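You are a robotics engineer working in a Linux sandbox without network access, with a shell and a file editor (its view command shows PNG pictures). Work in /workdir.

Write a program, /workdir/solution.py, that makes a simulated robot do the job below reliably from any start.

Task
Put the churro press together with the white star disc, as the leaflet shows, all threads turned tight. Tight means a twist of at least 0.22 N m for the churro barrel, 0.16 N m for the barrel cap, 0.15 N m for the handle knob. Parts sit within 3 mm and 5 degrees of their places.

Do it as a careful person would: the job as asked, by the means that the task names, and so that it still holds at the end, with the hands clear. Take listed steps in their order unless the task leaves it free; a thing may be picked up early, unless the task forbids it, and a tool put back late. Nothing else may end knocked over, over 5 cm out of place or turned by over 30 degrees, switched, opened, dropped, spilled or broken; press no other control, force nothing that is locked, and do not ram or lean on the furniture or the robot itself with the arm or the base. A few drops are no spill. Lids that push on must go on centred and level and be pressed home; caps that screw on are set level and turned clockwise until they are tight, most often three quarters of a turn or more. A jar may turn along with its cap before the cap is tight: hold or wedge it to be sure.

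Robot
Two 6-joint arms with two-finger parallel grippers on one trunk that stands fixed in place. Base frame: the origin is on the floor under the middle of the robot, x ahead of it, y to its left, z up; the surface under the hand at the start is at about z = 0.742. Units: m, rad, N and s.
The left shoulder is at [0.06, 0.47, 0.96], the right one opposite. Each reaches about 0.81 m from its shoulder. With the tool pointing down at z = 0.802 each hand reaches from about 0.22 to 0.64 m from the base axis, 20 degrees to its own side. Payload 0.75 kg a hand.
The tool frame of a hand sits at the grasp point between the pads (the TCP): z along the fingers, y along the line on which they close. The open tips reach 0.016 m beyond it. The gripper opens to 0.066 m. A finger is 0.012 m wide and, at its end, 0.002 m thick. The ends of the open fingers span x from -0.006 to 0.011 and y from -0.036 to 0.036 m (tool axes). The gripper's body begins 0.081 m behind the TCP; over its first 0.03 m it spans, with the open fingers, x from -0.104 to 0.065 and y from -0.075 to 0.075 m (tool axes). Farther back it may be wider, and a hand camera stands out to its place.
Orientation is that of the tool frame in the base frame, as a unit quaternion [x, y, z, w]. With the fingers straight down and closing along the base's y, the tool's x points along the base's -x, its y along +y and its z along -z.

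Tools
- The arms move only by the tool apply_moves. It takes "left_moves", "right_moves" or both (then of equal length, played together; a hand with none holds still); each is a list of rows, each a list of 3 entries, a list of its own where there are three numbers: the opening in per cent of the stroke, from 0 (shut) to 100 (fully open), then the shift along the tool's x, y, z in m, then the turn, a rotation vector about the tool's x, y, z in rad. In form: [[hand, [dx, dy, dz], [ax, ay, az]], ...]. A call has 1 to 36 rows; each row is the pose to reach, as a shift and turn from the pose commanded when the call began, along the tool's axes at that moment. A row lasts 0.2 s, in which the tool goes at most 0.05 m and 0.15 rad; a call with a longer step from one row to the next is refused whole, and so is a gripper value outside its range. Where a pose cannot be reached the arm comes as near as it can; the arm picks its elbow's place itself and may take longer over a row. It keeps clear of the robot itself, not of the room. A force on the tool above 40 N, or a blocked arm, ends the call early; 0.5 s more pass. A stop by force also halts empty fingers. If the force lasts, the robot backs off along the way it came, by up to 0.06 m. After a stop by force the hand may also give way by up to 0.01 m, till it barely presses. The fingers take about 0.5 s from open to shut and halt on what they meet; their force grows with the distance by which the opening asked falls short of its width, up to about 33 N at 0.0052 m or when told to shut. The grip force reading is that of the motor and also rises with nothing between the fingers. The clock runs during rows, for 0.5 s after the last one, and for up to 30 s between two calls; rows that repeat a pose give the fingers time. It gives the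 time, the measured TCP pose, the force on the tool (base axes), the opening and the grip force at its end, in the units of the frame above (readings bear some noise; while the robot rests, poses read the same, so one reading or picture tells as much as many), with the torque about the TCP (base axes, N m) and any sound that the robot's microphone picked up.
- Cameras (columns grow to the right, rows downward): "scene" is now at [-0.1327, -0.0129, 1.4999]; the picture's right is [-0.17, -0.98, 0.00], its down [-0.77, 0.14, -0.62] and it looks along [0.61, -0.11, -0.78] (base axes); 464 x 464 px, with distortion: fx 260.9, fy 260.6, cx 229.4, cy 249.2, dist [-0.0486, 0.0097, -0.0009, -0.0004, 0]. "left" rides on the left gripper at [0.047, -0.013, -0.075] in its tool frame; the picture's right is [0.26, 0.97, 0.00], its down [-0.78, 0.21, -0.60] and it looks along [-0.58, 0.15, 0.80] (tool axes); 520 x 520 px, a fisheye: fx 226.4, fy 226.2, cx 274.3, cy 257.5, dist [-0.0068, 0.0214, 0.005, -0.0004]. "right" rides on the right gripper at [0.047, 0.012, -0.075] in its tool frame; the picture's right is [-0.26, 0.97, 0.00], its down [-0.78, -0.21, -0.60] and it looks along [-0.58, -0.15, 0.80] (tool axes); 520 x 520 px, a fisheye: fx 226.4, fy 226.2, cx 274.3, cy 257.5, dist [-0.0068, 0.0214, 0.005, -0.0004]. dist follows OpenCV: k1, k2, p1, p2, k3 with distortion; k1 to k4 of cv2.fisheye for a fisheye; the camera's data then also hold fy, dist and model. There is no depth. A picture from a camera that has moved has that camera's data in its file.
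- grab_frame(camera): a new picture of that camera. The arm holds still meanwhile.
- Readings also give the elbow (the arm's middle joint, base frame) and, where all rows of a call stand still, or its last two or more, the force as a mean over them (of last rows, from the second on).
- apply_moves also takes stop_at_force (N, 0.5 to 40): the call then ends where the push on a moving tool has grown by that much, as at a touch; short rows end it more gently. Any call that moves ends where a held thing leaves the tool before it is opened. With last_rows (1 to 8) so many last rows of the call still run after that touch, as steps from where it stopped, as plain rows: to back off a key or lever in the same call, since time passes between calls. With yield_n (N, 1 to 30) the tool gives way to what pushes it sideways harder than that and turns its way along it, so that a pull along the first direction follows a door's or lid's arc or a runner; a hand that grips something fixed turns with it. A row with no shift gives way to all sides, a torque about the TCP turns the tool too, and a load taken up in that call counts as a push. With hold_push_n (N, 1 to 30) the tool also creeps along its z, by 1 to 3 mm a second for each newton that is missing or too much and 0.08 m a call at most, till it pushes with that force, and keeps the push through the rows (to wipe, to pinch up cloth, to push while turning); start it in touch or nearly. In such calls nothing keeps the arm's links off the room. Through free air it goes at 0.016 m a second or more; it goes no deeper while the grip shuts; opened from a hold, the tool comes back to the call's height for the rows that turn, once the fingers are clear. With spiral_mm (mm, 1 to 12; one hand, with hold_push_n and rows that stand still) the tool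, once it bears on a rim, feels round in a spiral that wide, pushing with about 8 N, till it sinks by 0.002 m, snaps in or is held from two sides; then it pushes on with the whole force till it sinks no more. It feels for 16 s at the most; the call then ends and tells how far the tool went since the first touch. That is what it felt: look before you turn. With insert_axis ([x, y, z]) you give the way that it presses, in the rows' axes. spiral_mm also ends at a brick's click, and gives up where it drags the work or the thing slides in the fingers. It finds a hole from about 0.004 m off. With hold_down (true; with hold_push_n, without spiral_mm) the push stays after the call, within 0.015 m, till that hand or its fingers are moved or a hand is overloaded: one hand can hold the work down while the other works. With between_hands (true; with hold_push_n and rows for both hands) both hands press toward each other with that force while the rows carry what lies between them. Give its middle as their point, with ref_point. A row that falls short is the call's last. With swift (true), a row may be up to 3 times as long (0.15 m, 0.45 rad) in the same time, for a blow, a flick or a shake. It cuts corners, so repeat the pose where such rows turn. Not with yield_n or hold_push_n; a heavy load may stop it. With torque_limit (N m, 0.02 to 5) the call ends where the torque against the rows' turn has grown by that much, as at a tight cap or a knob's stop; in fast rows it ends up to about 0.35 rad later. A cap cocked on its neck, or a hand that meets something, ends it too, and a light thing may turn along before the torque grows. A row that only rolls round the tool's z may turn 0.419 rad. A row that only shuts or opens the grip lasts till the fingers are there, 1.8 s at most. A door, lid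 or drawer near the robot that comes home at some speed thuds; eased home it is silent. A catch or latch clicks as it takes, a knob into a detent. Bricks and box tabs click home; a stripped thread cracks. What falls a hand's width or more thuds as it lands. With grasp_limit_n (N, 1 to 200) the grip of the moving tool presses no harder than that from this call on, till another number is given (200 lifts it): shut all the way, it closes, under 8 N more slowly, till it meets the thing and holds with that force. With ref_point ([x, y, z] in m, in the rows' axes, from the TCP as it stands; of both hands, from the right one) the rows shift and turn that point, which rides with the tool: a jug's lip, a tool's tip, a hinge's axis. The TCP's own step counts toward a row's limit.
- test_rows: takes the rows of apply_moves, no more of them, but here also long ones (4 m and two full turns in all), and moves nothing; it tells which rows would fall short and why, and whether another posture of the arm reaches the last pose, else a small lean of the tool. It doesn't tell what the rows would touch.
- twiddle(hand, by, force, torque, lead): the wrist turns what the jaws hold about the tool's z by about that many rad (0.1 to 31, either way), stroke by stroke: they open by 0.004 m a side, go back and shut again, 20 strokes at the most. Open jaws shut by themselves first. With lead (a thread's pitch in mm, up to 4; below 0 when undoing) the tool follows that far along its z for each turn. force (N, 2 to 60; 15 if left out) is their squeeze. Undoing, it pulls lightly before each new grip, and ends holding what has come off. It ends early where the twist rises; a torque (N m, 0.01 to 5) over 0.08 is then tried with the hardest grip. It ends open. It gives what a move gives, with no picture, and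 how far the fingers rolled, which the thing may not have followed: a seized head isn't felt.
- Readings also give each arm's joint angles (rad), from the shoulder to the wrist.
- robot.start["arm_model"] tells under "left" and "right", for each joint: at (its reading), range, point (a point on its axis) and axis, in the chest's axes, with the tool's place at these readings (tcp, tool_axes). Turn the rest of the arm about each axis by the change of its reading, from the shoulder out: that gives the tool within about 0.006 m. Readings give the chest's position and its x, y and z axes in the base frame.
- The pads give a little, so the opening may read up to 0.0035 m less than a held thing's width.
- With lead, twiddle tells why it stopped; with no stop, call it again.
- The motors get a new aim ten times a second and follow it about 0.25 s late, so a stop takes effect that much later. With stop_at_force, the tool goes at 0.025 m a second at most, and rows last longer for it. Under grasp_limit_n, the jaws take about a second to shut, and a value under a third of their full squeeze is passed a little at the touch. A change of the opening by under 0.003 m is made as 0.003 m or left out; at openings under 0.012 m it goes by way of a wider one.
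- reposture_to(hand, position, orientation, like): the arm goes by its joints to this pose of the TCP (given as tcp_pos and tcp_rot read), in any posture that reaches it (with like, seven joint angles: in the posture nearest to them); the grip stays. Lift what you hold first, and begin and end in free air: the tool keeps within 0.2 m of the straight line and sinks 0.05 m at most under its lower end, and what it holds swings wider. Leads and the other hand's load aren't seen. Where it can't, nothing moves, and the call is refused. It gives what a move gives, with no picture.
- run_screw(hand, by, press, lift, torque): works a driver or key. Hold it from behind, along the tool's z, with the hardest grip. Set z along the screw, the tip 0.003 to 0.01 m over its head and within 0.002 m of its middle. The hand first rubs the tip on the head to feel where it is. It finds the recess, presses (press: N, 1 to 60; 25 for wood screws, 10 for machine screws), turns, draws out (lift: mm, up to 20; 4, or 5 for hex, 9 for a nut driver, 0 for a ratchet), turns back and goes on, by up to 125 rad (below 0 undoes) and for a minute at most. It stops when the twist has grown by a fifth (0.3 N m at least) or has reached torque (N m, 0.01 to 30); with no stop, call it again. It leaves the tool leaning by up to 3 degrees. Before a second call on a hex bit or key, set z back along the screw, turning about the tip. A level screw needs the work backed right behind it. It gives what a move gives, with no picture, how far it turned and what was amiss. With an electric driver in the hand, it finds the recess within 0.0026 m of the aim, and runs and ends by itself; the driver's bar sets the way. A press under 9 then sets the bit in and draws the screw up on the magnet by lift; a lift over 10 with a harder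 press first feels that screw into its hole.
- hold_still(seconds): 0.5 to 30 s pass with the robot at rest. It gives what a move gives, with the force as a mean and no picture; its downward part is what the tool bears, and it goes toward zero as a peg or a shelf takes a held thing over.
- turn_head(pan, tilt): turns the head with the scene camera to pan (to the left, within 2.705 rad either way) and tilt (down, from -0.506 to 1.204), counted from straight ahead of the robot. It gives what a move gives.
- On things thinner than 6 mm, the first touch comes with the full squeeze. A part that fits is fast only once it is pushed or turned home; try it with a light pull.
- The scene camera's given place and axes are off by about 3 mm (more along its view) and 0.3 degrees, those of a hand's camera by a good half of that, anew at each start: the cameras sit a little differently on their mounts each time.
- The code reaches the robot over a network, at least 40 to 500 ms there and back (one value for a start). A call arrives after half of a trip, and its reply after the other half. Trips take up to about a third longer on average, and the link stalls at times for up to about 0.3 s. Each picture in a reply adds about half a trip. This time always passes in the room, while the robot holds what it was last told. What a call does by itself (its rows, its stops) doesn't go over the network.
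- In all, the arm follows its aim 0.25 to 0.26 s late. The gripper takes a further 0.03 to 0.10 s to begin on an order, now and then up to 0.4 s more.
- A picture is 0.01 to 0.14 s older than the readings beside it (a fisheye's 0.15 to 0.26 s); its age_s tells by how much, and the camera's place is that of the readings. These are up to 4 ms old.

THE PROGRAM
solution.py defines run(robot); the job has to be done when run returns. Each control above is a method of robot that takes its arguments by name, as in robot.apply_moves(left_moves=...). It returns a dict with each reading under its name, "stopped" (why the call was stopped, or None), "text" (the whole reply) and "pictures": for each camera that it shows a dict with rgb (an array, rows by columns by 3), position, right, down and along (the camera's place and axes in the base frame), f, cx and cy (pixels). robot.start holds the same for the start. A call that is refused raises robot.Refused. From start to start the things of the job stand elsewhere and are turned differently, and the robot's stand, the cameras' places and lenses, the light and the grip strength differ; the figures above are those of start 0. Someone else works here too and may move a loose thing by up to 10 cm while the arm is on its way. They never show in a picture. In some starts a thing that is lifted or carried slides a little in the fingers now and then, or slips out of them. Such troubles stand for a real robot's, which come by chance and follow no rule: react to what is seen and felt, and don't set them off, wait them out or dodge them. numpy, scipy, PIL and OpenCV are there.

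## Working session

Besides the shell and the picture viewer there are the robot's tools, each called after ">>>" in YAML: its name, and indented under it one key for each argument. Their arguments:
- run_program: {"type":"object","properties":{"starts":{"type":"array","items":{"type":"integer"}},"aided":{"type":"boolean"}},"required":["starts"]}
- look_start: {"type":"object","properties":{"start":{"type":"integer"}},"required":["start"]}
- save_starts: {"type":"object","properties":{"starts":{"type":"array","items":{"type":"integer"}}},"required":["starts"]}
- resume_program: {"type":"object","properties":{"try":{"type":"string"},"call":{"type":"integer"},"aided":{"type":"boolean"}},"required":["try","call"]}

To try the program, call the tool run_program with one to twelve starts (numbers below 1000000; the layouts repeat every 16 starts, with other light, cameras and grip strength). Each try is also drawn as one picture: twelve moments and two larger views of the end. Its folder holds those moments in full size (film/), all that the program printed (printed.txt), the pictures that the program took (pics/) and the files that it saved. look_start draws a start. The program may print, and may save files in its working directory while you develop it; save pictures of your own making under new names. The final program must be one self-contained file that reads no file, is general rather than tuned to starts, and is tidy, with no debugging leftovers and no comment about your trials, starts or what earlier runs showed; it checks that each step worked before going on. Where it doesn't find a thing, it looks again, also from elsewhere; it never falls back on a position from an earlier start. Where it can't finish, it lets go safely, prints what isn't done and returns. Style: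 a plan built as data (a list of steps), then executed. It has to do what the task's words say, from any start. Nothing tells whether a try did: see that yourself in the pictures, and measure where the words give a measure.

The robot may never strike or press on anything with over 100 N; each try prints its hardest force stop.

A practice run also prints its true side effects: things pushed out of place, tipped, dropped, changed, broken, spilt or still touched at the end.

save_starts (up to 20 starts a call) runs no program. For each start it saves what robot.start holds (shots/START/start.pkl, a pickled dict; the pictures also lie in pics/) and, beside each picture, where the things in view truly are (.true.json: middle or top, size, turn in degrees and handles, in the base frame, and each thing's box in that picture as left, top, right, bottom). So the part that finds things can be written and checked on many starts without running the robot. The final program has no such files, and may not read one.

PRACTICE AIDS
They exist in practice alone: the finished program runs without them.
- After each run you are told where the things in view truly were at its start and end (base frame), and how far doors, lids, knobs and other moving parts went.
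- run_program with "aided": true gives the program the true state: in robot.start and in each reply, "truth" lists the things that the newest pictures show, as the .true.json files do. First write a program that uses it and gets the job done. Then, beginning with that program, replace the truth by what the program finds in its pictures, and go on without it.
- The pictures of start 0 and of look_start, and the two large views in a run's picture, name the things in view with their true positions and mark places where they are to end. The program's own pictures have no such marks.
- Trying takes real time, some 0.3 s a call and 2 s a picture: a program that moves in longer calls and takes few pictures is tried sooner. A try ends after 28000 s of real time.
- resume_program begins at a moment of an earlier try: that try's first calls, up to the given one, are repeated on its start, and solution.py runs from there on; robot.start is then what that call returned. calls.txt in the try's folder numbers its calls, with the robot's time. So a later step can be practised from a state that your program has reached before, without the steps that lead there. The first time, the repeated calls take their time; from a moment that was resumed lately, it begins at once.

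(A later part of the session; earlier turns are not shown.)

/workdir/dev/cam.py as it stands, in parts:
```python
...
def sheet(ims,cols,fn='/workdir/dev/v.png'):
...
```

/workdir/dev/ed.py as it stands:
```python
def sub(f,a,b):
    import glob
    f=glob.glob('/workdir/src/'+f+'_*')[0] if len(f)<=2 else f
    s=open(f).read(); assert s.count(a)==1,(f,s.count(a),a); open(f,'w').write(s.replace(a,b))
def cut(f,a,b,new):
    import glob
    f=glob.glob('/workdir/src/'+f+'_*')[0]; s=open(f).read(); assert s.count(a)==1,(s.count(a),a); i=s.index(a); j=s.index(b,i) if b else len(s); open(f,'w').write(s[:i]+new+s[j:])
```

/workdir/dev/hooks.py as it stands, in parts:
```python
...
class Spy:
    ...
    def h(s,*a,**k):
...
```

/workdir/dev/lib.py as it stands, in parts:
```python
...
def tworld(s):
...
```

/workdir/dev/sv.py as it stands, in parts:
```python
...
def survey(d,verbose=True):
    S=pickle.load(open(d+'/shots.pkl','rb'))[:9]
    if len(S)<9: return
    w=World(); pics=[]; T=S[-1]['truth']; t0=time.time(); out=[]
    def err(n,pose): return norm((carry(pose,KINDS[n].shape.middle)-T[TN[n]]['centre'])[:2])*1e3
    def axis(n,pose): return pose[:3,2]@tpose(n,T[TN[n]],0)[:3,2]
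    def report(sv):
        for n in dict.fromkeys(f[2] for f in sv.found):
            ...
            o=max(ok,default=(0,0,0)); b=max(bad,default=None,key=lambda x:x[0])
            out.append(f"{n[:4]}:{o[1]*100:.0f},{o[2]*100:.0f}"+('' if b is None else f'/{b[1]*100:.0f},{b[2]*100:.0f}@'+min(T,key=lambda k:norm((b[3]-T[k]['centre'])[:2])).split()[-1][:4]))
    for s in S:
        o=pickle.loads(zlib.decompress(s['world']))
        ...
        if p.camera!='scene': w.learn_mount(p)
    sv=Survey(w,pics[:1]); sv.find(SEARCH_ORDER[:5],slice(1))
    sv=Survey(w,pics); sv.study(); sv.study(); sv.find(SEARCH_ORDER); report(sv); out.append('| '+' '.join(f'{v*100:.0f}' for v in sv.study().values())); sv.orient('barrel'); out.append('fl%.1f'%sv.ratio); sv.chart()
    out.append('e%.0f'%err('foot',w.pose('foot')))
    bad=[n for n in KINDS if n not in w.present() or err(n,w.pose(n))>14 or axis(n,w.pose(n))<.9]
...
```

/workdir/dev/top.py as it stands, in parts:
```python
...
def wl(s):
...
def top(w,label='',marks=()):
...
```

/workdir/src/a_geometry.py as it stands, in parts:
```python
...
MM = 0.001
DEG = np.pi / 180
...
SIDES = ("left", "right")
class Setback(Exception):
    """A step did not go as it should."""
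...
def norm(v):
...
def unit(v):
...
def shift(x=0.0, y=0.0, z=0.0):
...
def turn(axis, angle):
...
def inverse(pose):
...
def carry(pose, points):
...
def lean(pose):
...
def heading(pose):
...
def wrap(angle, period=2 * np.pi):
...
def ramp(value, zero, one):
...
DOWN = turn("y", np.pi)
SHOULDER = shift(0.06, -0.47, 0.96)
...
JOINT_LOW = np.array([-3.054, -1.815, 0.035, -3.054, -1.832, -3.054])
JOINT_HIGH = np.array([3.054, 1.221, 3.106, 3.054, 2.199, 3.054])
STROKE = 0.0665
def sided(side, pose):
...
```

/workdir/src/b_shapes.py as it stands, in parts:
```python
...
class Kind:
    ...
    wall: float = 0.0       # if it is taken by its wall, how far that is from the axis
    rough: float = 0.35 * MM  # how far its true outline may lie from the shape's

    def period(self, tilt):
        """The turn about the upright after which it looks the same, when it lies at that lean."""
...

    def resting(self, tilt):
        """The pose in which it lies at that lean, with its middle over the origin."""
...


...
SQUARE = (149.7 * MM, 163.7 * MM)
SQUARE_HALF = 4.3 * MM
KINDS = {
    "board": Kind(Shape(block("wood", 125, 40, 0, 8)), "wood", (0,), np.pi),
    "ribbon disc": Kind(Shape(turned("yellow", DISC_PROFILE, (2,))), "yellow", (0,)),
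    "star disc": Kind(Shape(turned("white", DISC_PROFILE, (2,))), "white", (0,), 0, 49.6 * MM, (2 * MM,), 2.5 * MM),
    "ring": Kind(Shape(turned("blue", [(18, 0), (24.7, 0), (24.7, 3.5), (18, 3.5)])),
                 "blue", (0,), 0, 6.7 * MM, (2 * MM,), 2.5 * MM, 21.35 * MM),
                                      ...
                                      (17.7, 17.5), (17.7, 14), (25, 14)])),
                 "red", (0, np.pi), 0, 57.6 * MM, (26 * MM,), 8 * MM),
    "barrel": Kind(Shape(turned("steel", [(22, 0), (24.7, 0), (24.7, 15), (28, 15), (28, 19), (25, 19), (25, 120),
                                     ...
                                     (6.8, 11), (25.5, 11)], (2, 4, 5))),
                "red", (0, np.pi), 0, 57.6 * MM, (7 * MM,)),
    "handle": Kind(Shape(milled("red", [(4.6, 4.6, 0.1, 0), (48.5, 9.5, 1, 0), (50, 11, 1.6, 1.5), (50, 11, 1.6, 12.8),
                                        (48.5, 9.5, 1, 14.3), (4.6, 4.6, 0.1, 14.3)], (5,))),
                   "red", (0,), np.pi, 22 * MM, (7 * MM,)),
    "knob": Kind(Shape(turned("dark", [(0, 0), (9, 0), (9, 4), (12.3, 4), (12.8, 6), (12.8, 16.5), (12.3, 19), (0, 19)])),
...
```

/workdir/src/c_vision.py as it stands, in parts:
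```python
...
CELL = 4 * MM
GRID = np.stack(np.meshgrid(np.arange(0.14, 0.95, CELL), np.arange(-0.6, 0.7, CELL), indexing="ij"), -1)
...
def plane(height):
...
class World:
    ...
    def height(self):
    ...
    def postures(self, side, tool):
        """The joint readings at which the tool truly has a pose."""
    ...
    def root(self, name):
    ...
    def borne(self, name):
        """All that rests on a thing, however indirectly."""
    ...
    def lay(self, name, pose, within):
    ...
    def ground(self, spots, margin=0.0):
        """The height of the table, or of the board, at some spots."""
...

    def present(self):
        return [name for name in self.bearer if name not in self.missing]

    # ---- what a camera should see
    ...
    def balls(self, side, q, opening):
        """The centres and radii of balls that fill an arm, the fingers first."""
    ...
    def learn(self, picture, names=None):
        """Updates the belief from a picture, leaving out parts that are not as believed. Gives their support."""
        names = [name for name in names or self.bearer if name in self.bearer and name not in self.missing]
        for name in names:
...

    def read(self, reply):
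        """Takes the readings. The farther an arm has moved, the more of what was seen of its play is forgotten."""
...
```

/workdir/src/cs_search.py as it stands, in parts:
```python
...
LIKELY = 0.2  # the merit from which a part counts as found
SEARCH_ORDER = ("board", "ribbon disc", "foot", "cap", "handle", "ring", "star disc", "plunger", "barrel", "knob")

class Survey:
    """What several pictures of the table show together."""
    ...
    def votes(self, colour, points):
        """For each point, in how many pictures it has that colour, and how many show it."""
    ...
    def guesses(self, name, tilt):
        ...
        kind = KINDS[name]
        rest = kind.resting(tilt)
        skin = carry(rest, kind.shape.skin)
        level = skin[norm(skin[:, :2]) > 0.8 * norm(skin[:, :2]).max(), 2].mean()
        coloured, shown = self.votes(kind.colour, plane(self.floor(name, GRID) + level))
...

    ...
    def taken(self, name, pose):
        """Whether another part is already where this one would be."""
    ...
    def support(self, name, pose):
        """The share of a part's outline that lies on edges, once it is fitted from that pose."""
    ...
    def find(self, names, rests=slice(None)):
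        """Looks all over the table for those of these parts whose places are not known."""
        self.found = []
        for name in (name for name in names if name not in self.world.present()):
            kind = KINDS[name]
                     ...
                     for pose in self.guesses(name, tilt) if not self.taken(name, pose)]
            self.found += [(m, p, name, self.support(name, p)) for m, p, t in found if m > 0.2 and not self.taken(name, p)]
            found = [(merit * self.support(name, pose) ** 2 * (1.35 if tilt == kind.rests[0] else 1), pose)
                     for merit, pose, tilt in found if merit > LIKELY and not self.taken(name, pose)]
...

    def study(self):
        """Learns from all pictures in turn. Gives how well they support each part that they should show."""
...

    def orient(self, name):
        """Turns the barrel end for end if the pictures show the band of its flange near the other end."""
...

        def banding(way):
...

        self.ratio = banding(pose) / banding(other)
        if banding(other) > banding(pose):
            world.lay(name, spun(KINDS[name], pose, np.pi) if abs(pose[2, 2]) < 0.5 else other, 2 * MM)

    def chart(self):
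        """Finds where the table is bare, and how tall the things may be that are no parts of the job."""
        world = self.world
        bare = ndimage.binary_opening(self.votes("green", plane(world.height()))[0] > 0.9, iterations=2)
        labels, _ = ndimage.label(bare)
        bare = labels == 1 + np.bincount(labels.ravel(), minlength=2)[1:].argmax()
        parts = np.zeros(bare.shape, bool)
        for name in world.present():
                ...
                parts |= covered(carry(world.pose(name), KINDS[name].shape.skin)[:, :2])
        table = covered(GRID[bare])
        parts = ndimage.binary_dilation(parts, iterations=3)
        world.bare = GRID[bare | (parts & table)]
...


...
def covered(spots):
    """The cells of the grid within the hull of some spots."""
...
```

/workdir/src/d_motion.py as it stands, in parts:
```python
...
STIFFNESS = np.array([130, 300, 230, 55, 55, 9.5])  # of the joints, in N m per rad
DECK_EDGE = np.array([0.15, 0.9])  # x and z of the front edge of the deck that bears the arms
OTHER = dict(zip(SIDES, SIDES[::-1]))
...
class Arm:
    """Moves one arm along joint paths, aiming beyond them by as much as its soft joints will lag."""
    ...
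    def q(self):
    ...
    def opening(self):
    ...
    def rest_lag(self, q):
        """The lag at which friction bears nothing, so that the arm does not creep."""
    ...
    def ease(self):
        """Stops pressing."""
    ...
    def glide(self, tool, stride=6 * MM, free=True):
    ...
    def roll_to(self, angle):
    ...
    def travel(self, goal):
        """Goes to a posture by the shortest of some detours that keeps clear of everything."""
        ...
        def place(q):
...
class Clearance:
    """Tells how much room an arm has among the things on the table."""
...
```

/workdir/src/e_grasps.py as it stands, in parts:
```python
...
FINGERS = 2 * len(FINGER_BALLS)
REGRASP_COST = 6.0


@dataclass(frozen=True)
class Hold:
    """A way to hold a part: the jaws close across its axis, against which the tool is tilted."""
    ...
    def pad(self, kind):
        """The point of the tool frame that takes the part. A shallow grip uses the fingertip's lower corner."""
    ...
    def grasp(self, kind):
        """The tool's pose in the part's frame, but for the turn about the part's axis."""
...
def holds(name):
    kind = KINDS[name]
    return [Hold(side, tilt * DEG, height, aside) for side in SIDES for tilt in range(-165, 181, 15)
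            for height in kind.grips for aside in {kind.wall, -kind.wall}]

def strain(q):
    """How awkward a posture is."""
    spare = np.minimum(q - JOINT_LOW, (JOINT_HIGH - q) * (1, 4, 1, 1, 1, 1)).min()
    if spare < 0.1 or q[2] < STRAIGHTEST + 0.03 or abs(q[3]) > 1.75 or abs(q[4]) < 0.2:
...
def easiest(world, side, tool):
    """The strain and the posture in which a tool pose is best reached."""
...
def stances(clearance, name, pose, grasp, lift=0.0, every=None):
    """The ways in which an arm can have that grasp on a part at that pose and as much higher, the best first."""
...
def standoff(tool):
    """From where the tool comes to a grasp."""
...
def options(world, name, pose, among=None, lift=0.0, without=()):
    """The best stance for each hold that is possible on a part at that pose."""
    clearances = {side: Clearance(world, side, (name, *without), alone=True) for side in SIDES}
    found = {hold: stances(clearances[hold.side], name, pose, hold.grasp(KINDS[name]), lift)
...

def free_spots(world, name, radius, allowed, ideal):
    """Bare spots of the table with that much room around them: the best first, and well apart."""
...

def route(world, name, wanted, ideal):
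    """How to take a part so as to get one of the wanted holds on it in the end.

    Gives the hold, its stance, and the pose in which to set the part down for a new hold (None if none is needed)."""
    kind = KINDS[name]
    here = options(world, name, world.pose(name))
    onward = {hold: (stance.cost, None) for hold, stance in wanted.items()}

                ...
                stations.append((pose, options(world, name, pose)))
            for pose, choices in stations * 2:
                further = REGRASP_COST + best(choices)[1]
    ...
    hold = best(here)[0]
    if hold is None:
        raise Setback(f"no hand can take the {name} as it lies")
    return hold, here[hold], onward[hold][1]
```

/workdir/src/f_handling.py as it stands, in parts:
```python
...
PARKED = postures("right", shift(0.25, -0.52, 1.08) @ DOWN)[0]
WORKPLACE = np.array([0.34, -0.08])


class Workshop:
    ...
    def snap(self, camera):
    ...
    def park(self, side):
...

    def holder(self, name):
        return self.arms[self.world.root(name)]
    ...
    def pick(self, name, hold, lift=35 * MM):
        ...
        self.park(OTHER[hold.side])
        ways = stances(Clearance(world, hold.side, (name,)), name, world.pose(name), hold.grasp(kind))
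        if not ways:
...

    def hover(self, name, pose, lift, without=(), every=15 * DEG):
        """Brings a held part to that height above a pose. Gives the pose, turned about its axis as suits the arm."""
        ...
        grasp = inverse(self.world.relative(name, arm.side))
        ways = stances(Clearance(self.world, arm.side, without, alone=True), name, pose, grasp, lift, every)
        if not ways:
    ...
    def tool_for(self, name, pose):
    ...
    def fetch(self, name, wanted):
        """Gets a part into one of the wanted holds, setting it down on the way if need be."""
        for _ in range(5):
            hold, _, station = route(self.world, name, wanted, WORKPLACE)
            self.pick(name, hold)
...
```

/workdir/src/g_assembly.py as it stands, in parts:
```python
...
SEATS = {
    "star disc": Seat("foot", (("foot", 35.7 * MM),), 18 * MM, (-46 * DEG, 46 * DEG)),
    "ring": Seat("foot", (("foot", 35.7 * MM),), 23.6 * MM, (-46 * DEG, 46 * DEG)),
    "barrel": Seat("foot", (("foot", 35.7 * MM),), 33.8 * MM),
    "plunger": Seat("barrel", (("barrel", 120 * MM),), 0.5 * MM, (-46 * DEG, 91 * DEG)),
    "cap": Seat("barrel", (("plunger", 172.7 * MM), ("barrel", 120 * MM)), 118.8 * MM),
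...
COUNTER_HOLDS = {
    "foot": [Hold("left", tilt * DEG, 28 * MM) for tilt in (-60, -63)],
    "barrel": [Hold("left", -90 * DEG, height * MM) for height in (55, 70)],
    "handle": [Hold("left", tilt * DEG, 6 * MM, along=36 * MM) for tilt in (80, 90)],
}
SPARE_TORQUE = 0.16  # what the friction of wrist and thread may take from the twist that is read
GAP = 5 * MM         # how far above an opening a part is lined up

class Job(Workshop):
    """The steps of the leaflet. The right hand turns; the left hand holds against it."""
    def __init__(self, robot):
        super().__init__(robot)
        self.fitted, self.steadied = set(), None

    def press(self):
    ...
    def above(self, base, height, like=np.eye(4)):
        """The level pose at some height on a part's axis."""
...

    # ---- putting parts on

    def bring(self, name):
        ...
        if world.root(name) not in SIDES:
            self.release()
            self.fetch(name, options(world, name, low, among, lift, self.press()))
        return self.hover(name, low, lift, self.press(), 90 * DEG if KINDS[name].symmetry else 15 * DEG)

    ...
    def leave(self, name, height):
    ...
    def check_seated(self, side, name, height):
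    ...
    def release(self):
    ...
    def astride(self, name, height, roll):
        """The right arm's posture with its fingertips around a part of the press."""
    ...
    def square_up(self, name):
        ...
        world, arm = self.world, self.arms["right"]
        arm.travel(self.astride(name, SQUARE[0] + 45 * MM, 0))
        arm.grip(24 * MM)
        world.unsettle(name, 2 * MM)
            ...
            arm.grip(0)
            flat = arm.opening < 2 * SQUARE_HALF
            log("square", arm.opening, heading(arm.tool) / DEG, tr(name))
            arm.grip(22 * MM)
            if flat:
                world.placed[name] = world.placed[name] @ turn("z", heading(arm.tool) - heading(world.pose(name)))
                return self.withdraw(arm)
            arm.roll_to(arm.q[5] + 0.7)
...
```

View /workdir/dev/v.png

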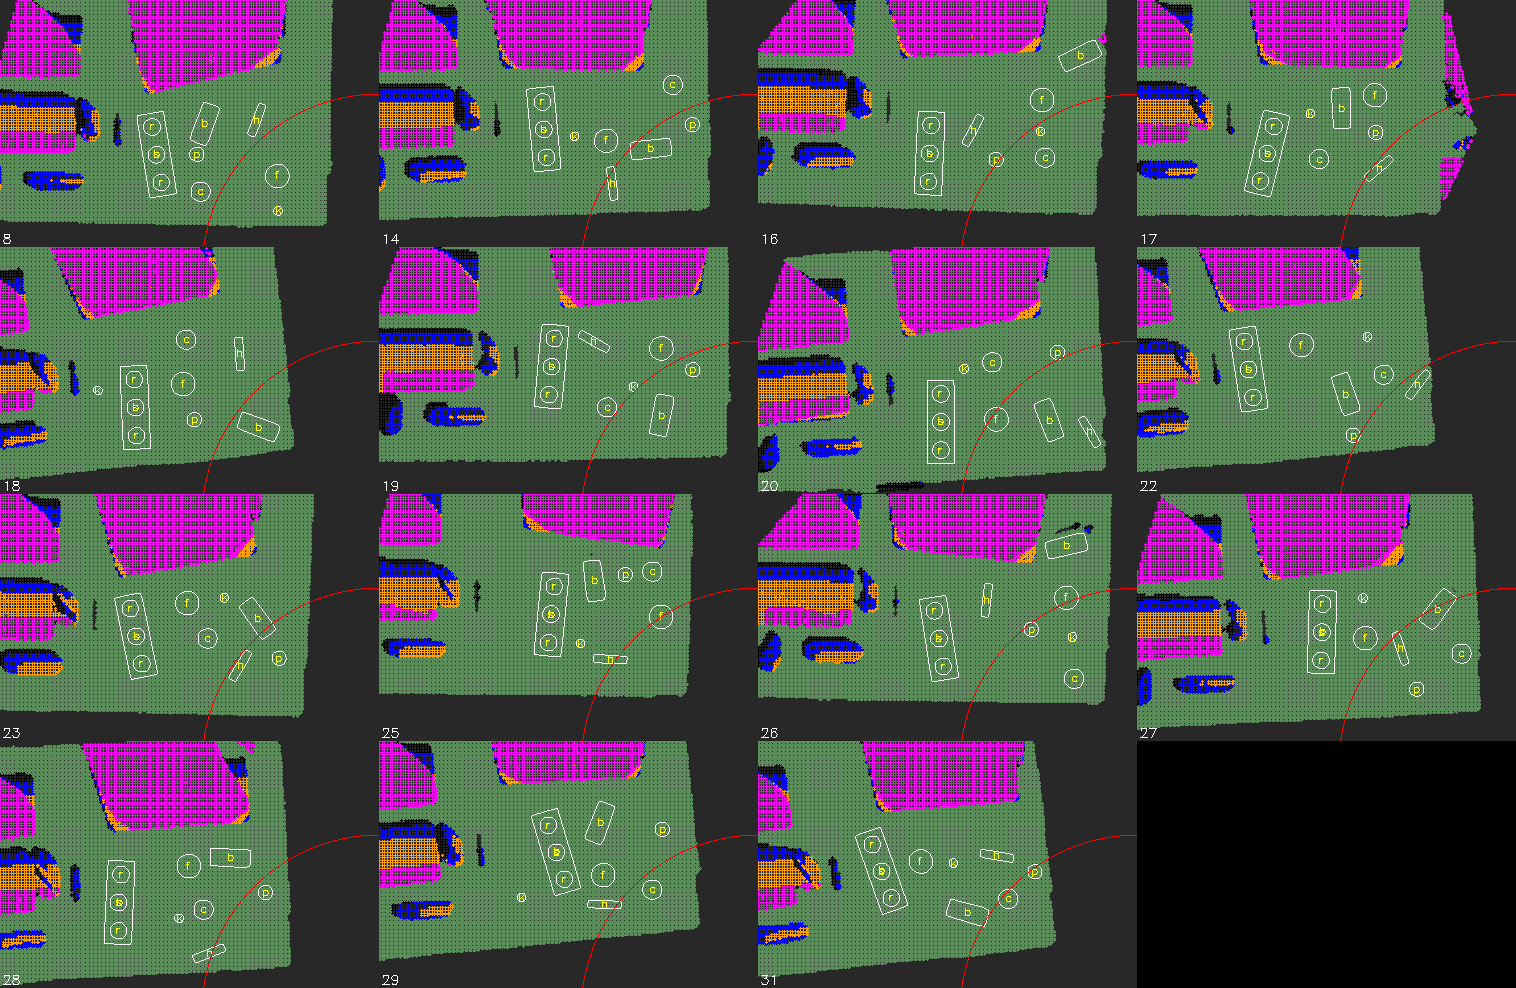

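```bash
cd /workdir/dev; cat > /tmp/e.py <<'E'
from ed import *
# vision
sub('c','''    def present(self):
        return [name for name in self.bearer if name not in self.missing]
''','''    def lose(self, name):
        """Forgets where a part is."""
        self.bearer[name] = "table"
        self.missing.add(name)

    def present(self):
        gone = self.missing.union(*map(self.borne, self.missing))
        return [name for name in self.bearer if name not in gone]

    def middle(self, name):
        return carry(self.pose(name), KINDS[name].shape.middle)
''')
sub('c','''[name for name in names or self.bearer if name in self.bearer and name not in self.missing]''','''[name for name in self.present() if names is None or name in names]''')
sub('b','"red", (0, np.pi), 0, 57.6 * MM, (26','"red", (0, 100 * DEG, np.pi), 0, 57.6 * MM, (26')
sub('b','"red", (0, np.pi), 0, 57.6 * MM, (7','"red", (0, np.pi / 2, np.pi), 0, 57.6 * MM, (7')
sub('cs','''        bare = ndimage.binary_opening(self.votes("green", plane(world.height()))[0] > 0.9, iterations=2)
        labels, _ = ndimage.label(bare)
        bare = labels == 1 + np.bincount(labels.ravel(), minlength=2)[1:].argmax()
''','''        green, shown = self.votes("green", plane(world.height()))
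        labels, _ = ndimage.label(ndimage.binary_opening(green > 0.5 * shown + 0.1, iterations=2))
        table = covered(GRID[labels == 1 + np.bincount(labels.ravel(), minlength=2)[1:].argmax()])
        bare = ndimage.binary_opening(table & (green > 0.9), iterations=2)
''')
sub('cs','''        table = covered(GRID[bare])
''','')
sub('cs','''        self.found = []
''','')
sub('cs','''            self.found += [(m, p, name, self.support(name, p)) for m, p, t in found if m > 0.2 and not self.taken(name, p)]
''','')
sub('cs','''        self.ratio = banding(pose) / banding(other)
''','')
sub('d','[0.15, 0.9]','[0.125, 0.9]')
# grasps
cut('e','def free_spots','def route','''def free_spots(world, ignored, radius, cost):
    """Bare spots of the table with that much room around them: the cheapest first, and well apart."""
    bare = np.zeros(GRID.shape[:2], bool)
    bare[tuple(np.round((world.bare - GRID[0, 0]) / CELL).astype(int).T)] = True
    things = [carry(world.pose(name), KINDS[name].shape.skin) for name in world.present() if name not in ignored]
    things = np.vstack(things + [world.clutter, (9, 9, 9)])
    spots, rooms = GRID[bare], CELL * ndimage.distance_transform_edt(np.pad(bare, 1))[1:-1, 1:-1][bare]
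    rooms = np.minimum(rooms, cKDTree(things[:, :2]).query(spots)[0]) - radius
    from_tall = cKDTree(things[things[:, 2] > world.height() + 0.065, :2]).query(spots)[0]
    costs = cost(spots) + 0.15 * ramp(rooms, 0.04, 0) + 0.2 * ramp(from_tall, 0.14, 0.05)
    costs[(rooms < 8 * MM) | (spots[:, 0] < NEAREST) | (world.ground(spots) > world.height())] = np.inf
    while costs.min() < np.inf:
        spot = spots[costs.argmin()]
        costs[norm(spots - spot) < 0.05] = np.inf
        yield spot


def reach(side, spots):
    return norm(spots - sided(side, SHOULDER)[:2, 3])


def remoteness(spots):
    """How far spots lie outside the area in which the right hand points straight down and the left can still reach."""
    return 2 * np.maximum(reach("right", spots) - 0.53, 0) + 0.5 * np.maximum(reach("left", spots) - 0.66, 0)


def berths(world, name, tilt, cost):
    """For each of the best free spots, the poses in which a part can lie there at that lean."""
    kind = KINDS[name]
    rest = kind.resting(tilt)
    radius = norm(carry(rest, kind.shape.hull)[:, :2]).max()
    for spot in itertools.islice(free_spots(world, [name, *world.borne(name)], radius, cost), 8):
        yield [shift(*spot, world.height()) @ turn("z", angle) @ rest
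               for angle in np.arange(0, kind.period(tilt) or 0.1, 45 * DEG)]


''')
sub('e','def route(world, name, wanted, ideal)','def route(world, name, wanted)')
cut('e','        rest = kind.resting(tilt)\n        radius = norm(carry(rest, kind.shape.hull)[:, :2]).max()\n        period','            for pose, choices in','''        for poses in berths(world, name, tilt, remoteness):
            if best(here)[1] < (REGRASP_COST + 3 if tilt == 0 else 4 * REGRASP_COST):
                break
            stations += [(pose, options(world, name, pose)) for pose in poses]
''')
sub('e','REGRASP_COST = 6.0\n','REGRASP_COST = 6.0\nNEAREST = 0.275  # nothing is set down closer to the robot\n')
sub('e','Clearance(world, side, (name, *without), alone=True)','Clearance(world, side, (name, *world.borne(name), *without), alone=True)')
# handling
sub('f','''WORKPLACE = np.array([0.34, -0.08])
''','''# From where the hands look over the table, round by round: x, y (for the right hand), roll and pitch of the tool.
VANTAGES = [[(0.33, -0.16, 0, 0.2), (0.42, -0.12, 1.5, 0), (0.46, -0.16, -1.5, 0.1), (0.38, -0.05, 2.9, 0.3)],
            [(0.3, -0.28, -2.4, 0.2), (0.5, -0.28, 2.4, 0.3), (0.52, -0.05, 2.9, 0.6), (0.3, 0.04, 0.8, 0.4)]]
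''')
sub('f','''route(self.world, name, wanted, WORKPLACE)''','route(self.world, name, wanted)')
sub('f','''    def holder(self''','''    def survey(self):
        """Looks over the whole table until the places of all parts are known."""
        world = self.world
        for side in SIDES:
            self.park(side)
        self.robot.turn_head(pan=0, tilt=0.9)
        survey = Survey(world, [self.snap("scene")])
        if not world.bearer:
            survey.find(LANDMARKS, slice(1))
        level = max([1.0] + [carry(world.pose(name), KINDS[name].shape.hull)[:, 2].max() + 0.07
                             for name in world.present() if world.root(name) == "table"])
        for vantages in VANTAGES:
            for side in (side for side in SIDES if not world.borne(side)):
                self.arms[side].gape = STROKE
                for x, y, roll, pitch in vantages:
                    tool = shift(x, y, level) @ turn("z", 0.9) @ turn("y", -pitch) @ DOWN @ turn("z", roll)
                    self.arms[side].travel(postures("right", tool)[0])
                    survey.pictures.append(self.snap(side))
                self.park(side)
            survey.revise()
            lacking = [name for name in KINDS if KINDS[name].grips and name not in world.present()]
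            if not lacking:
                return
        raise Setback(f"not to be found: {', '.join(lacking)}")

    def holder(self''')
sub('cs','''SEARCH_ORDER = ("board", "ribbon disc", "foot", "cap", "handle", "ring", "star disc", "plunger", "barrel", "knob")''','''LANDMARKS = ("board", "ribbon disc", "foot", "cap", "handle")  # plain enough for the head's camera alone
SEARCH_ORDER = LANDMARKS + ("ring", "star disc", "plunger", "barrel", "knob")''')
sub('cs','''    def orient(''','''    def revise(self):
        """Drops the parts that are not where they were believed to be, and looks for all that are lacking."""
        world = self.world
        self.study()
        for name, share in self.study().items():
            if share < 0.55 and world.bearer[name] == "table":
                world.lose(name)
        known = world.present()
        self.find(SEARCH_ORDER)
        self.study()
        if "barrel" in world.present() and "barrel" not in known:
            self.orient("barrel")
        self.chart()

    def orient(''')
# assembly
sub('g','''SPARE_TORQUE =''','''WORKPLACE = np.array([0.33, -0.07])
# How far from the press each loose part has to lie, and how long a lane towards the left shoulder it has to leave.
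ELBOW_ROOM = {"star disc": (0.075, 0), "ring": (0.075, 0), "plunger": (0.125, 0.25), "barrel": (0.11, 0),
              "cap": (0.11, 0), "handle": (0.13, 0), "knob": (0.11, 0)}
SPARE_TORQUE =''')
sub('g','''class Job(''','''def crowds(name, spots, sites, margin=0.0):
    """Whether a loose part at a spot is in the way of a press at a site."""
    room, length = ELBOW_ROOM[name]
    lane = unit(sided("left", SHOULDER)[:2, 3] - sites)
    along = np.clip(((spots - sites) * lane).sum(-1), 0, length)
    return norm(spots - sites - along[..., None] * lane) < room + margin


class Job(''')
sub('g','''    # ---- putting parts on
''','''    # ---- making room

    def shift_to(self, name, places):
        """Stands a part in the first of some places to which it can be brought."""
        for pose in places:
            wanted = options(self.world, name, pose)
            try:
                route(self.world, name, wanted)
            except Setback:
                continue
            self.fetch(name, wanted)
            return self.set_down(name, pose)
        raise Setback(f"there is no place for the {name}")

    def site(self, name):
        """Stands the foot where both hands can work on it, and moves the parts that would be in their way."""
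        world = self.world
        loose = [part for part in ELBOW_ROOM if part not in self.press()]

        def cost(spots):
            crowding = sum(crowds(part, world.middle(part)[:2], spots) for part in loose)
            return np.where(reach("right", spots) < 0.53, norm(spots - WORKPLACE) + 0.08 * crowding, np.inf)

        here, best = world.pose(name)[:2, 3], next(free_spots(world, loose + self.press(), 36 * MM, cost), None)
        if best is None:
            raise Setback("there is no room to work")
        stays = here[0] > NEAREST - 10 * MM and (cost(here) < cost(best) + 0.06 or norm(here - best) < 15 * MM)
        site = here if stays else best
        for part in loose:
            if crowds(part, world.middle(part)[:2], site):
                def aside(spots):
                    handy = remoteness(spots) if part != "plunger" else abs(remoteness(spots) - 0.15)
                    return np.where(crowds(part, spots, site, 15 * MM), np.inf, handy)
                self.shift_to(part, itertools.chain.from_iterable(berths(world, part, 0, aside)))
        if not stays:
            self.shift_to(name, [shift(*site, world.height())])
        self.fitted.add(name)

    # ---- putting parts on
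''')
sub('g','self.press(), 90 * DEG if KINDS[name].symmetry else 15 * DEG)','self.press())')
sub('f','without=(), every=15 * DEG','without=()')
sub('f','grasp, lift, every)','grasp, lift)')
sub('g','''            flat = arm.opening < 2 * SQUARE_HALF
''','''            flat = arm.opening < 2 * SQUARE_HALF
            if flat:
                arm.roll_to(arm.q[5] + wrap(heading(arm.tool) - wanted, np.pi / 2))
                arm.ease()
''')
sub('g','''        arm.travel(self.astride(name, SQUARE[0] + 45 * MM, 0))
''','''        grasp = COUNTER_HOLDS["handle"][0].grasp(KINDS["handle"])
        ways = stances(Clearance(world, "left", self.press(), alone=True), "handle", self.above(name, SQUARE[0]), grasp,
                       every=10 * DEG)
        if not ways:
            raise Setback("there is no room to hold the handle")
        wanted = heading(ways[0].tool @ inverse(grasp))
        arm.travel(self.astride(name, SQUARE[0] + 45 * MM, 0))
''')
sub('g','''                world.placed[name] = world.placed[name] @ turn("z", heading(arm.tool) - heading(world.pose(name)))
''','''                found = wanted + wrap(heading(arm.tool) - wanted, np.pi / 2)
                world.placed[name] = world.placed[name] @ turn("z", found - heading(world.pose(name)))
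''')
open('/workdir/src/h_plan.py','w').write('''# ---------------------------------------------------------------- the plan

PLAN = [
    (Job.site, "foot"),
    (Job.drop_in, "star disc"),
    (Job.drop_in, "ring"),
    (Job.put_on, "barrel"),
    (Job.run_down, "barrel"),
    (Job.tighten, "barrel"),
    (Job.put_on, "plunger"),
    (Job.put_on, "cap"),
    (Job.tighten, "cap"),
    (Job.square_up, "plunger"),
    (Job.put_on, "handle"),
    (Job.put_on, "knob"),
    (Job.tighten, "knob"),
]
''')
E
PYTHONPATH=. python /tmp/e.py
cat > reh.py <<'E'
"""kinematic rehearsal of the plan: reh.py w16 t3 ..."""
import lib
from lib import *
from top import wl,top
OUT=[]
lib.log=lambda *a:OUT.append('roll%.1f'%(a[2]-a[1])) if a[0]=='roll' and a[2]-a[1]<5 else None
lib.tr=lib.F=lambda *a:''
def play(a,aims,**o):
    a.aim=np.clip(aims[-1],JOINT_LOW,JOINT_HIGH); a.world.joints[a.side]=a.aim+a.rest_lag(a.aim); a.world.opening[a.side]=a.gape or a.wid
Arm.play=play; Arm.rest=lambda a:setattr(a,'aim',a.q-a.rest_lag(a.q)); Arm.wid=.007
def follow(a,path,free=True): a.play([path[-1]-a.rest_lag(path[-1])])
Arm.follow=follow
class R(Job):
    def __init__(s,w):
        s.world=w; s.fitted=set(); s.steadied=None; s.robot=type('r',(),{'start':{}}); s.arms={x:Arm(s.robot,w,x) for x in SIDES}
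        for x in SIDES: w.joints[x]=PARKED.copy()
    def look(s,c,names=None): return {n:1 for n in KINDS}
    def clasps(s,a,n): a.wid=s.world.opening[a.side]=KINDS[n].width; return True
    def pick(s,n,h,*a): OUT.append(f'{n[:4]}:{h.side[0]}{h.tilt/DEG:.0f}'); Job.pick(s,n,h,*a)
    def set_down(s,n,p): OUT[-1]+='>'; Job.set_down(s,n,p)
    def sink(s,n,p): s.holder(n).glide(s.tool_for(n,p)); return 0
    def stroke(s,n,last): s.arms['right'].roll_to(last); return True
    def square_up(s,n): s.arms['right'].wid=.007; Job.square_up(s,n)
def reh(k):
    OUT.clear(); t0=time.time()
    if k[0]=='w': w=wl(k[1:])
    else:
        w=tworld(int(k[1:]))
    s=R(w); im=top(w,k)
    try:
        for f,n in PLAN:
            f(s,n) if f is not Job.square_up else s.square_up(n)
            if f is Job.site: OUT.append('|%.2f,%.2f|'%tuple(w.pose('foot')[:2,3])); im=top(w,k)
        for x in SIDES: s.park(x)
    except Setback as e: OUT.append(f'FAIL {f.__name__} {n}: {e}')
    print(k,*OUT,round(time.time()-t0),flush=True); return im[40:,130:]
if __name__=='__main__':
    from multiprocessing import Pool
    sheet(Pool(2).map(reh,sys.argv[1:] or ['w'+f[:-4] for f in sorted(os.listdir('w'))],1),5)
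E
time python reh.py
```

```text
w14 hand:r0> foot:l-15> |0.33,-0.07| star:l-15 ring:l-15 barr:r-75> barr:r0 roll0.5 plun:r0 cap:r-15> cap:r0 hand:r0 knob:r-45> knob:r0 FAIL tighten knob: the knob does not sit in its place 22
w16 plun:r-15> foot:r-15> |0.33,-0.07| star:l-15 ring:l-15 barr:r60> barr:r0 roll0.5 plun:r-15 cap:r0 hand:l-45> hand:r0 knob:r0 FAIL tighten knob: the knob does not sit in its place 29
w18 plun:r-30> barr:r-60> foot:l-15> |0.33,-0.07| star:l-15 ring:l-15 barr:r0 roll0.5 plun:r-15 cap:l-30> cap:r0 hand:r-30> hand:r0 knob:l-45> knob:r0 FAIL tighten knob: the knob does not sit in its place 27
w17 hand:r-45> FAIL site foot: there is no place for the foot 46
w19 foot:r-15> |0.31,-0.08| star:l-15 ring:l-15 barr:r-75> barr:r0 roll0.5 plun:r0 cap:r0 FAIL put_on handle: no hand can take the handle as it lies 17
w20 |0.36,-0.04| star:l-15 ring:l0 barr:r45> barr:r0 roll0.5 plun:r-15 cap:r-30> cap:r0 hand:r0 knob:r-45> knob:r0 FAIL tighten knob: the knob does not sit in its place 22
w22 plun:r-15> foot:l-15> |0.34,-0.07| star:l-15 ring:l15 barr:l-75> barr:r0 roll0.5 plun:r-15 cap:r-15> cap:r0 hand:r0 knob:r-45> knob:r0 FAIL tighten knob: the knob does not sit in its place 20
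w23 hand:l-15> foot:l-15> |0.32,-0.06| star:l15 ring:l0 barr:l-90> barr:r0 roll0.5 plun:r0 cap:r-30> cap:r0 hand:r-30> hand:r0 knob:r-45> knob:r0 FAIL tighten knob: the knob does not sit in its place 23
w25 foot:r0> |0.35,-0.15| star:l-30 ring:l30 barr:l-135> barr:r-75> barr:r0 roll0.5 plun:r-45 cap:r-30> cap:r0 hand:r0 knob:r-30> knob:r0 FAIL tighten knob: the knob does not sit in its place 23
w27 foot:r-15> |0.31,-0.04| star:l0 ring:l0 barr:r-60> barr:r0 roll0.5 plun:r0 cap:r0 hand:r0 knob:r30> knob:r0 FAIL tighten knob: the knob does not sit in its place 18
w26 foot:r0> |0.33,-0.07| star:l-15 ring:l-15 barr:r-75> barr:r0 roll0.5 plun:r0 cap:r0 FAIL put_on handle: no hand can take the handle as it lies 22
w28 foot:l-15> |0.31,-0.06| star:l15 ring:l0 barr:l-75> barr:r0 roll0.5 plun:r0 cap:r-15> cap:r0 hand:r0 knob:r-30> knob:r0 FAIL tighten knob: the knob does not sit in its place 15
w29 hand:r0> foot:l-15> |0.37,-0.06| star:l-15 ring:l-15 barr:l-135> barr:r60> barr:r0 roll0.5 plun:r-30 cap:r0 hand:r0 FAIL put_on knob: no hand can take the knob as it lies 30
w31 cap:r0> foot:l-15> |0.33,-0.07| star:l-15 ring:l15 barr:l-75> barr:r0 roll0.5 plun:r0 cap:r0 hand:r-30> hand:r0 knob:l-45> knob:r0 FAIL tighten knob: the knob does not sit in its place 24
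w8 foot:r0> |0.33,-0.07| star:l-15 ring:l15 barr:r-90> barr:r0 roll0.5 plun:l-30 cap:r0 hand:r0 knob:r0 FAIL tighten knob: the knob does not sit in its place 29
real	3m14.826s
user	5m51.132s
sys	0m3.191s
```

```bash
cd /workdir/dev; cat > t9.py <<'E'
from reh import *
for k,n in (('17','foot'),('19','handle'),('26','handle'),('29','knob')):
    w=wl(k); p=w.pose(n); print(k,n,p[:2,3],round(heading(p)/DEG),reach('right',p[:2,3]),reach('left',p[:2,3]))
    o=options(w,n,p); print('  ',[(h.side[0],round(h.tilt/DEG),round(s.cost,1)) for h,s in o.items()])
    if n=='handle':
        for h in holds(n):
            for spin in (0,np.pi):
                t=p@turn('z',spin)@h.grasp(KINDS[n]); Q=w.postures(h.side,t)
                if Q and t[2,2]<-.3: print('   ',h.side,round(h.tilt/DEG),spin>0,*Q)
E
python t9.py
```

```text
17 foot [ 0.593 -0.04 ] 0 0.6845203414336664 0.7374792389928183
   []
19 handle [0.595 0.03 ] 60 0.7323160672635772 0.6923402400595389
   []
    right -60 False [ 0.691  1.259  0.843  1.412  0.35  -1.692] [ 0.691  1.259  0.843 -1.729 -0.327  1.45 ]
    right -45 False [ 0.713  1.346  0.502  0.403  0.611 -0.679] [ 0.713  1.346  0.502 -2.738 -0.588  2.462]
    right 45 True [0.711 1.322 0.568 0.435 0.576 2.424] [ 0.711  1.322  0.568 -2.707 -0.553 -0.718]
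    right 60 True [0.689 1.261 0.86  1.464 0.35  1.394] [ 0.689  1.261  0.86  -1.678 -0.328 -1.747]
26 handle [ 0.559 -0.011] 173 0.67772611336436 0.6934847707724655
   []
    left -60 True [ 0.962  1.213  0.881 -1.365  0.793  1.803] [ 0.962  1.213  0.881  1.777 -0.659 -1.338]
    left -45 True [ 0.918  1.228  0.69  -0.81   0.854  1.263] [ 0.918  1.228  0.69   2.332 -0.72  -1.878]
    left 45 False [ 0.923  1.22   0.722 -0.829  0.841 -1.849] [ 0.923  1.22   0.722  2.313 -0.707  1.293]
    left 60 False [ 0.966  1.218  0.89  -1.379  0.794 -1.316] [ 0.966  1.218  0.89   1.762 -0.659  1.826]
    right -60 True [ 0.996  1.294  0.71  -1.226  0.988  1.839] [ 0.996  1.294  0.71   1.916 -0.942 -1.302]
    right -45 True [ 0.944  1.292  0.561 -0.823  1.022  1.474] [ 0.944  1.292  0.561  2.318 -0.976 -1.667]
    right 45 False [ 0.951  1.285  0.589 -0.834  1.011 -1.644] [ 0.951  1.285  0.589  2.307 -0.965  1.498]
    right 60 False [ 1.001  1.301  0.715 -1.233  0.988 -1.287] [ 1.001  1.301  0.715  1.909 -0.942  1.854]
29 knob [0.408 0.25 ] 0 0.7995414146687279 0.4117932494508027
   [('l', -45, np.float64(0.8)), ('l', -30, np.float64(0.5)), ('l', -15, np.float64(0.2)), ('l', 0, np.float64(0.0)), ('l', 15, np.float64(0.1)), ('l', 30, np.float64(0.2))]
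```

```bash
cd /workdir/dev; cat > /tmp/e.py <<'E'
from ed import *
sub('b','''    rough: float''','''    overhang: float = 0.0   # if it is long, how far from the axis it may be taken as well
    rough: float''')
sub('b','22 * MM, (7 * MM,)),','22 * MM, (7 * MM,), overhang=36 * MM),')
sub('e','''Hold(side, tilt * DEG, height, aside) for side in SIDES for tilt in range(-165, 181, 15)
            for height in kind.grips for aside in {kind.wall, -kind.wall}]''','''Hold(side, tilt * DEG, height, aside, along) for side in SIDES for tilt in range(-165, 181, 15)
            for height in kind.grips for aside in {kind.wall, -kind.wall} for along in {0.0, kind.overhang}]''')
sub('e','radius, cost), 8)','radius, cost), 16 if tilt == 0 else 7)')
sub('e','(JOINT_HIGH - q) * (1, 4, 1, 1, 1, 1)','(JOINT_HIGH - q) * (1, 6, 1, 1, 1, 1)')
cut('g','    def shift_to(','    def site(','''    def loose(self):
        return [name for name in ELBOW_ROOM if self.world.bearer[name] == "table"]

    def shift_to(self, name, places):
        """Stands a part in the first of some places to which it can be brought."""
        self.unblock(name)
        for pose in places:
            wanted = options(self.world, name, pose)
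            if route(self.world, name, wanted):
                self.fetch(name, wanted)
                return self.set_down(name, pose)
        raise Setback(f"there is no place for the {name}")

    def set_aside(self, name, away_from=None):
        """Moves a part to where it is in the way neither of the press nor of the other part named."""
        def cost(spots):
            barred = crowds(name, spots, self.place, 15 * MM)
            if away_from:
                barred |= norm(spots - self.world.middle(away_from)[:2]) < 0.22
            return np.where(barred, np.inf, abs(remoteness(spots) - 0.15 * (name == "plunger")))

        self.shift_to(name, itertools.chain.from_iterable(berths(self.world, name, 0, cost)))

    def unblock(self, name):
        """If another part keeps both hands from this one, moves it away."""
        world = self.world
        if not options(world, name, world.pose(name)):
            for other in sorted(self.loose(), key=lambda other: norm(world.middle(other) - world.middle(name))):
                if options(world, name, world.pose(name), without=[other]) and options(world, other, world.pose(other)):
                    return self.set_aside(other, name)
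            raise Setback(f"no hand can take the {name} as it lies")

''')
cut('g','    def site(','    # ---- putting parts on','''    def site(self, name):
        """Stands the foot where both hands can work on it, and moves the parts that would be in their way."""
        world = self.world

        def cost(spots):
            crowding = sum(crowds(part, world.middle(part)[:2], spots) for part in self.loose())
            return np.where(reach("right", spots) < 0.53, norm(spots - WORKPLACE) + 0.08 * crowding, np.inf)

        here, best = world.pose(name)[:2, 3], next(free_spots(world, self.loose() + self.press(), 36 * MM, cost), None)
        if best is None:
            raise Setback("there is no room to work")
        stays = lean(world.pose(name)) < 0.1 and (cost(here) < cost(best) + 0.06 or norm(here - best) < 15 * MM)
        self.place = here if stays else best
        for part in self.loose():
            if crowds(part, world.middle(part)[:2], self.place):
                self.set_aside(part)
        if not stays:
            self.shift_to(name, [shift(*best, world.height())])
        self.fitted.add(name)

''')
sub('g','self.fitted, self.steadied = set(), None','self.place, self.fitted, self.steadied = WORKPLACE, set(), None')
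sub('g','''            self.release()
            self.fetch(''','''            self.release()
            self.unblock(name)
            self.fetch(''')
sub('e','''    if hold is None:
        raise Setback(f"no hand can take the {name} as it lies")
    return hold, here[hold], onward[hold][1]''','''    return hold and (hold, onward[hold][1])''')
sub('e','''Gives the hold, its stance, and the pose in which to set the part down for a new hold (None if none is needed)."""''','''Gives the hold, and the pose in which to set the part down for a new hold if one is needed; or None."""''')
sub('e','''    onward = {hold:''','''    if not (here and wanted):
        return None
    onward = {hold:''')
sub('f','''            hold, _, station = route(self.world, name, wanted)
            self.pick(name, hold)
            if station is None:
                return
            self.set_down(name, station)
''','''            hold, station = route(self.world, name, wanted) or (None, None)
            if hold is None:
                break
            self.pick(name, hold)
            if station is None:
                return
            self.set_down(name, station)
        raise Setback(f"no hand gets the hold on the {name} that it needs")
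''')
sub('f','Clearance(world, hold.side, (name,))','Clearance(world, hold.side, (name, *world.borne(name)))')
sub('/workdir/dev/reh.py',"    def square_up(s,n):","    def check_seated(s,*a): pass\n    def square_up(s,n):")
E
PYTHONPATH=. python /tmp/e.py; time python reh.py w17 w19 w26 w29 t5 t10 t3 t12
```

```text
w17 hand:r30> FAIL site foot: no hand can take the foot as it lies 4
w19 foot:r-15> |0.31,-0.08| star:l-15 ring:l-15 barr:r-75> barr:r0 roll0.5 plun:r0 cap:r0 FAIL put_on handle: no hand can take the handle as it lies 16
w26 foot:r0> |0.33,-0.07| star:l-15 ring:l-15 barr:r-75> barr:r0 roll0.5 plun:r0 cap:r0 hand:l30> hand:r0 knob:r0 36
t5 foot:r0> |0.29,-0.14| star:l-30 ring:l-30 barr:r45> barr:r0 roll0.5 plun:r-30 cap:r0 hand:r0 knob:r-15> knob:r0 10
w29 hand:r0> foot:l-15> |0.37,-0.06| star:l-15 ring:l-15 barr:l-135> barr:r60> barr:r0 roll0.5 plun:r-30 cap:r0 hand:r0 FAIL put_on knob: no hand gets the hold on the knob that it needs 36
t3 foot:r-15> |0.30,-0.08| star:l-15 ring:l-15 barr:r-60> barr:r0 roll0.5 plun:r0 cap:r0 FAIL put_on handle: no hand can take the handle as it lies 12
t12 foot:r-15> |0.30,-0.02| star:l0 ring:l0 barr:r-75> barr:r0 roll0.5 plun:r-15 cap:r0 hand:r0 knob:r0 15
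t10 foot:r-15> |0.33,-0.06| star:l-15 ring:l0 barr:r-105> barr:r-60> barr:r0 roll0.5 plun:r-15 cap:r0 hand:l15> hand:r0 knob:r0 32
real	1m23.279s
user	2m35.875s
sys	0m0.691s
```

```bash
cd /workdir/dev; cat > t9.py <<'E'
from reh import *
def why(w,n,p,every=None):
    kind=KINDS[n]; res=[]
    for h in holds(n):
        c=Clearance(w,h.side,(n,),alone=True); opening=min(kind.width+.016,STROKE)
        for spin in np.arange(0,6.28,kind.symmetry or 15*DEG):
            t=p@turn('z',spin)@h.grasp(kind); cost,q=easiest(w,h.side,t)
            if t[2,2]<.05 and cost<9:
                ce,r=w.balls(h.side,q,opening); ro,he=c.rooms(ce,r); own=cdist(ce[FINGERS:],carry(p,kind.shape.hull)).min(1)-r[FINGERS:]
                v=np.array([ro[:FINGERS].min()+.004,ro[FINGERS:].min(),he[FINGERS:].min(),own.min()+.008,c.rooms(ce+standoff(t),r)[0].min(),he.min()+.012])*1e3
                res.append((v.min(),h.side,round(h.tilt/DEG),round(spin/DEG),round(cost,1),v.round(0)))
    for r in sorted(res,key=lambda r:-r[0])[:4]: print('   ',*r[1:])
for k,n in (('17','foot'),('19','handle')):
    w=wl(k); p=w.pose(n); print(k,n); why(w,n,p)
    if n=='handle':
        for h in holds(n):
            for spin in (0,np.pi):
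                t=p@turn('z',spin)@h.grasp(KINDS[n]); Q=w.postures(h.side,t)
                if Q and t[2,2]<-.3 and h.along: print('   ',h.side,round(h.tilt/DEG),spin>0,*Q)
    else:
        for o in ('plunger','barrel'): print(o,len(options(w,n,p,without=[o])),len(options(w,o,w.pose(o))))
E
python t9.py
```

```text
17 foot
    right -75 15 0.9 [ 23. -21. -15.  53. -13.  -3.]
    right 45 195 0.5 [ 34. -25.  18.  59. -16.  27.]
    right -45 15 0.4 [ 34. -25.  38.  60. -13.  29.]
    right -60 15 1.6 [ 33. -25.  12.  56. -16.  24.]
plunger 0 21
barrel 0 28
19 handle
    right 45 180 0.6 [59. 25.  1. 71. 30. 11.]
    right 60 180 1.9 [ 49.  11. -41.  70.  12. -29.]
    right 30 True [0.715 1.298 0.5   0.171 0.88  2.65 ] [ 0.715  1.298  0.5   -2.971 -0.857 -0.492]
    right 45 True [0.687 1.138 0.955 0.684 0.422 2.133] [ 0.687  1.138  0.955 -2.458 -0.4   -1.009]
    right 60 True [0.663 1.14  1.132 1.836 0.394 0.98 ] [ 0.663  1.14   1.132 -1.305 -0.372 -2.161]
```

```bash
cd /workdir/dev; cat > /tmp/e.py <<'E'
from ed import *
sub('e','{0.0, kind.overhang}]','{0.0, kind.overhang, -kind.overhang}]')
sub('e','''for aside in {kind.wall, -kind.wall} for along''','''for aside in {kind.wall, -kind.wall}
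            for along''')
cut('g','    def set_aside(','    def site(','''    def handy(self, name, pose):
        """Whether the hand that fits a part could take it at that pose with the whole press standing at its place."""
        if SEATS[name].tilts or name == "barrel":
            return True
        world, barrel = copy.copy(self.world), KINDS["barrel"].shape.hull
        world.clutter = np.vstack([world.clutter, barrel * (1.3, 1.3, 1.75) + (*self.place, world.height())])
        return bool(options(world, name, pose, [hold for hold in holds(name) if hold.side == "right"],
                            without=["foot", *itertools.takewhile(name.__ne__, SEATS)]))

    def set_aside(self, name, away_from=None):
        """Moves a part to where it is in the way neither of the press nor of the other part named."""
        def cost(spots):
            barred = crowds(name, spots, self.place, 15 * MM)
            if away_from:
                barred |= norm(spots - self.world.middle(away_from)[:2]) < 0.22
            return np.where(barred, np.inf, abs(remoteness(spots) - 0.15 * (name == "plunger")))

        self.shift_to(name, (pose for poses in berths(self.world, name, 0, cost) for pose in poses
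                             if self.handy(name, pose)))

    def unblock(self, name):
        """Moves away the parts that keep both hands from this one."""
        world, pose = self.world, self.world.pose(name)
        for _ in range(4):
            if options(world, name, pose):
                return
            blockers = self.loose()
            for other in sorted(blockers, key=lambda other: -norm(world.middle(other) - world.middle(name))):
                if options(world, name, pose, without=set(blockers) - {other}):
                    blockers.remove(other)
            movable = [other for other in blockers if options(world, other, world.pose(other))]
            if not (movable and options(world, name, pose, without=blockers)):
                break
            self.set_aside(movable[0], name)
        raise Setback(f"no hand can take the {name} as it lies")

''')
sub('g','''            if crowds(part, world.middle(part)[:2], self.place):''','''            if crowds(part, world.middle(part)[:2], self.place) or not self.handy(part, world.pose(part)):''')
sub('/workdir/dev/reh.py',"    else:\n        w=tworld",'''    elif k[0]=='r':
        rng=np.random.default_rng(int(k[1:])); w=wl(rng.choice(sorted(os.listdir('w')))[:-4]); N=['barrel','foot','plunger','handle','cap','knob']; C=np.array([w.middle(n)[:2] for n in N])
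        for n in N: w.lose(n)
        for n,c in zip(N,rng.permutation(C)):
            while 1:
                p=shift(*(c+rng.normal(size=2)*.03),w.height())@turn('z',rng.uniform(0,6.28))@KINDS[n].resting(KINDS[n].rests[0]); P=carry(p,KINDS[n].shape.hull)[:,:2]; m=P.mean(0)
                if .27<m[0]<.63 and cKDTree(np.vstack([w.clutter]+[carry(w.pose(o),KINDS[o].shape.skin) for o in w.present()])[:,:2]).query(P)[0].min()>.03 and cKDTree(w.bare).query(P)[0].max()<.004: break
                if rng.random()<.02: c=C[rng.integers(6)]+rng.normal(size=2)*.05
            w.lay(n,p,.001)
    else:
        w=tworld''')
s=open('sv.py').read(); i=s.index('    def report'); j=s.index('    for s in S:'); s=s[:i]+s[j:]
i=s.index('    sv=Survey(w,pics); sv.study()'); j=s.index("    out.append('e%")
open('sv.py','w').write(s[:i]+"    Survey(w,pics).revise()\n"+s[j:])
E
PYTHONPATH=. python /tmp/e.py; python sv.py 032_start17 032_start20;  time python reh.py w17 w19 w29 w18
```

```text
start20 e8  h-4 17
start17 e8  h-5 18
w19 foot:r-15> |0.31,-0.08| star:l-15 ring:l-15 barr:r-75> barr:r0 roll0.5 plun:r0 cap:r0 hand:r-45> hand:r0 knob:r0 22
w17 hand:r0> knob:l-45> foot:r-45> |0.33,-0.07| star:l-15 ring:l15 barr:l-60> barr:r0 roll0.5 plun:r-15 cap:l-45> cap:r0 hand:r0 knob:r0 32
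w29 hand:r0> knob:l15> knob:r0> foot:l-15> |0.37,-0.06| star:l-15 ring:l-15 barr:l-135> barr:r60> barr:r0 roll0.5 plun:r-30 cap:r0 hand:r0 knob:r0 32
w18 plun:r-30> barr:r-60> cap:l-30> knob:l-45> foot:l-15> |0.33,-0.07| star:l-15 ring:l-15 barr:r0 roll0.5 plun:r-15 cap:r0 hand:r-15> hand:r0 knob:r0 33
real	1m6.376s
user	1m50.821s
sys	0m0.568s
```

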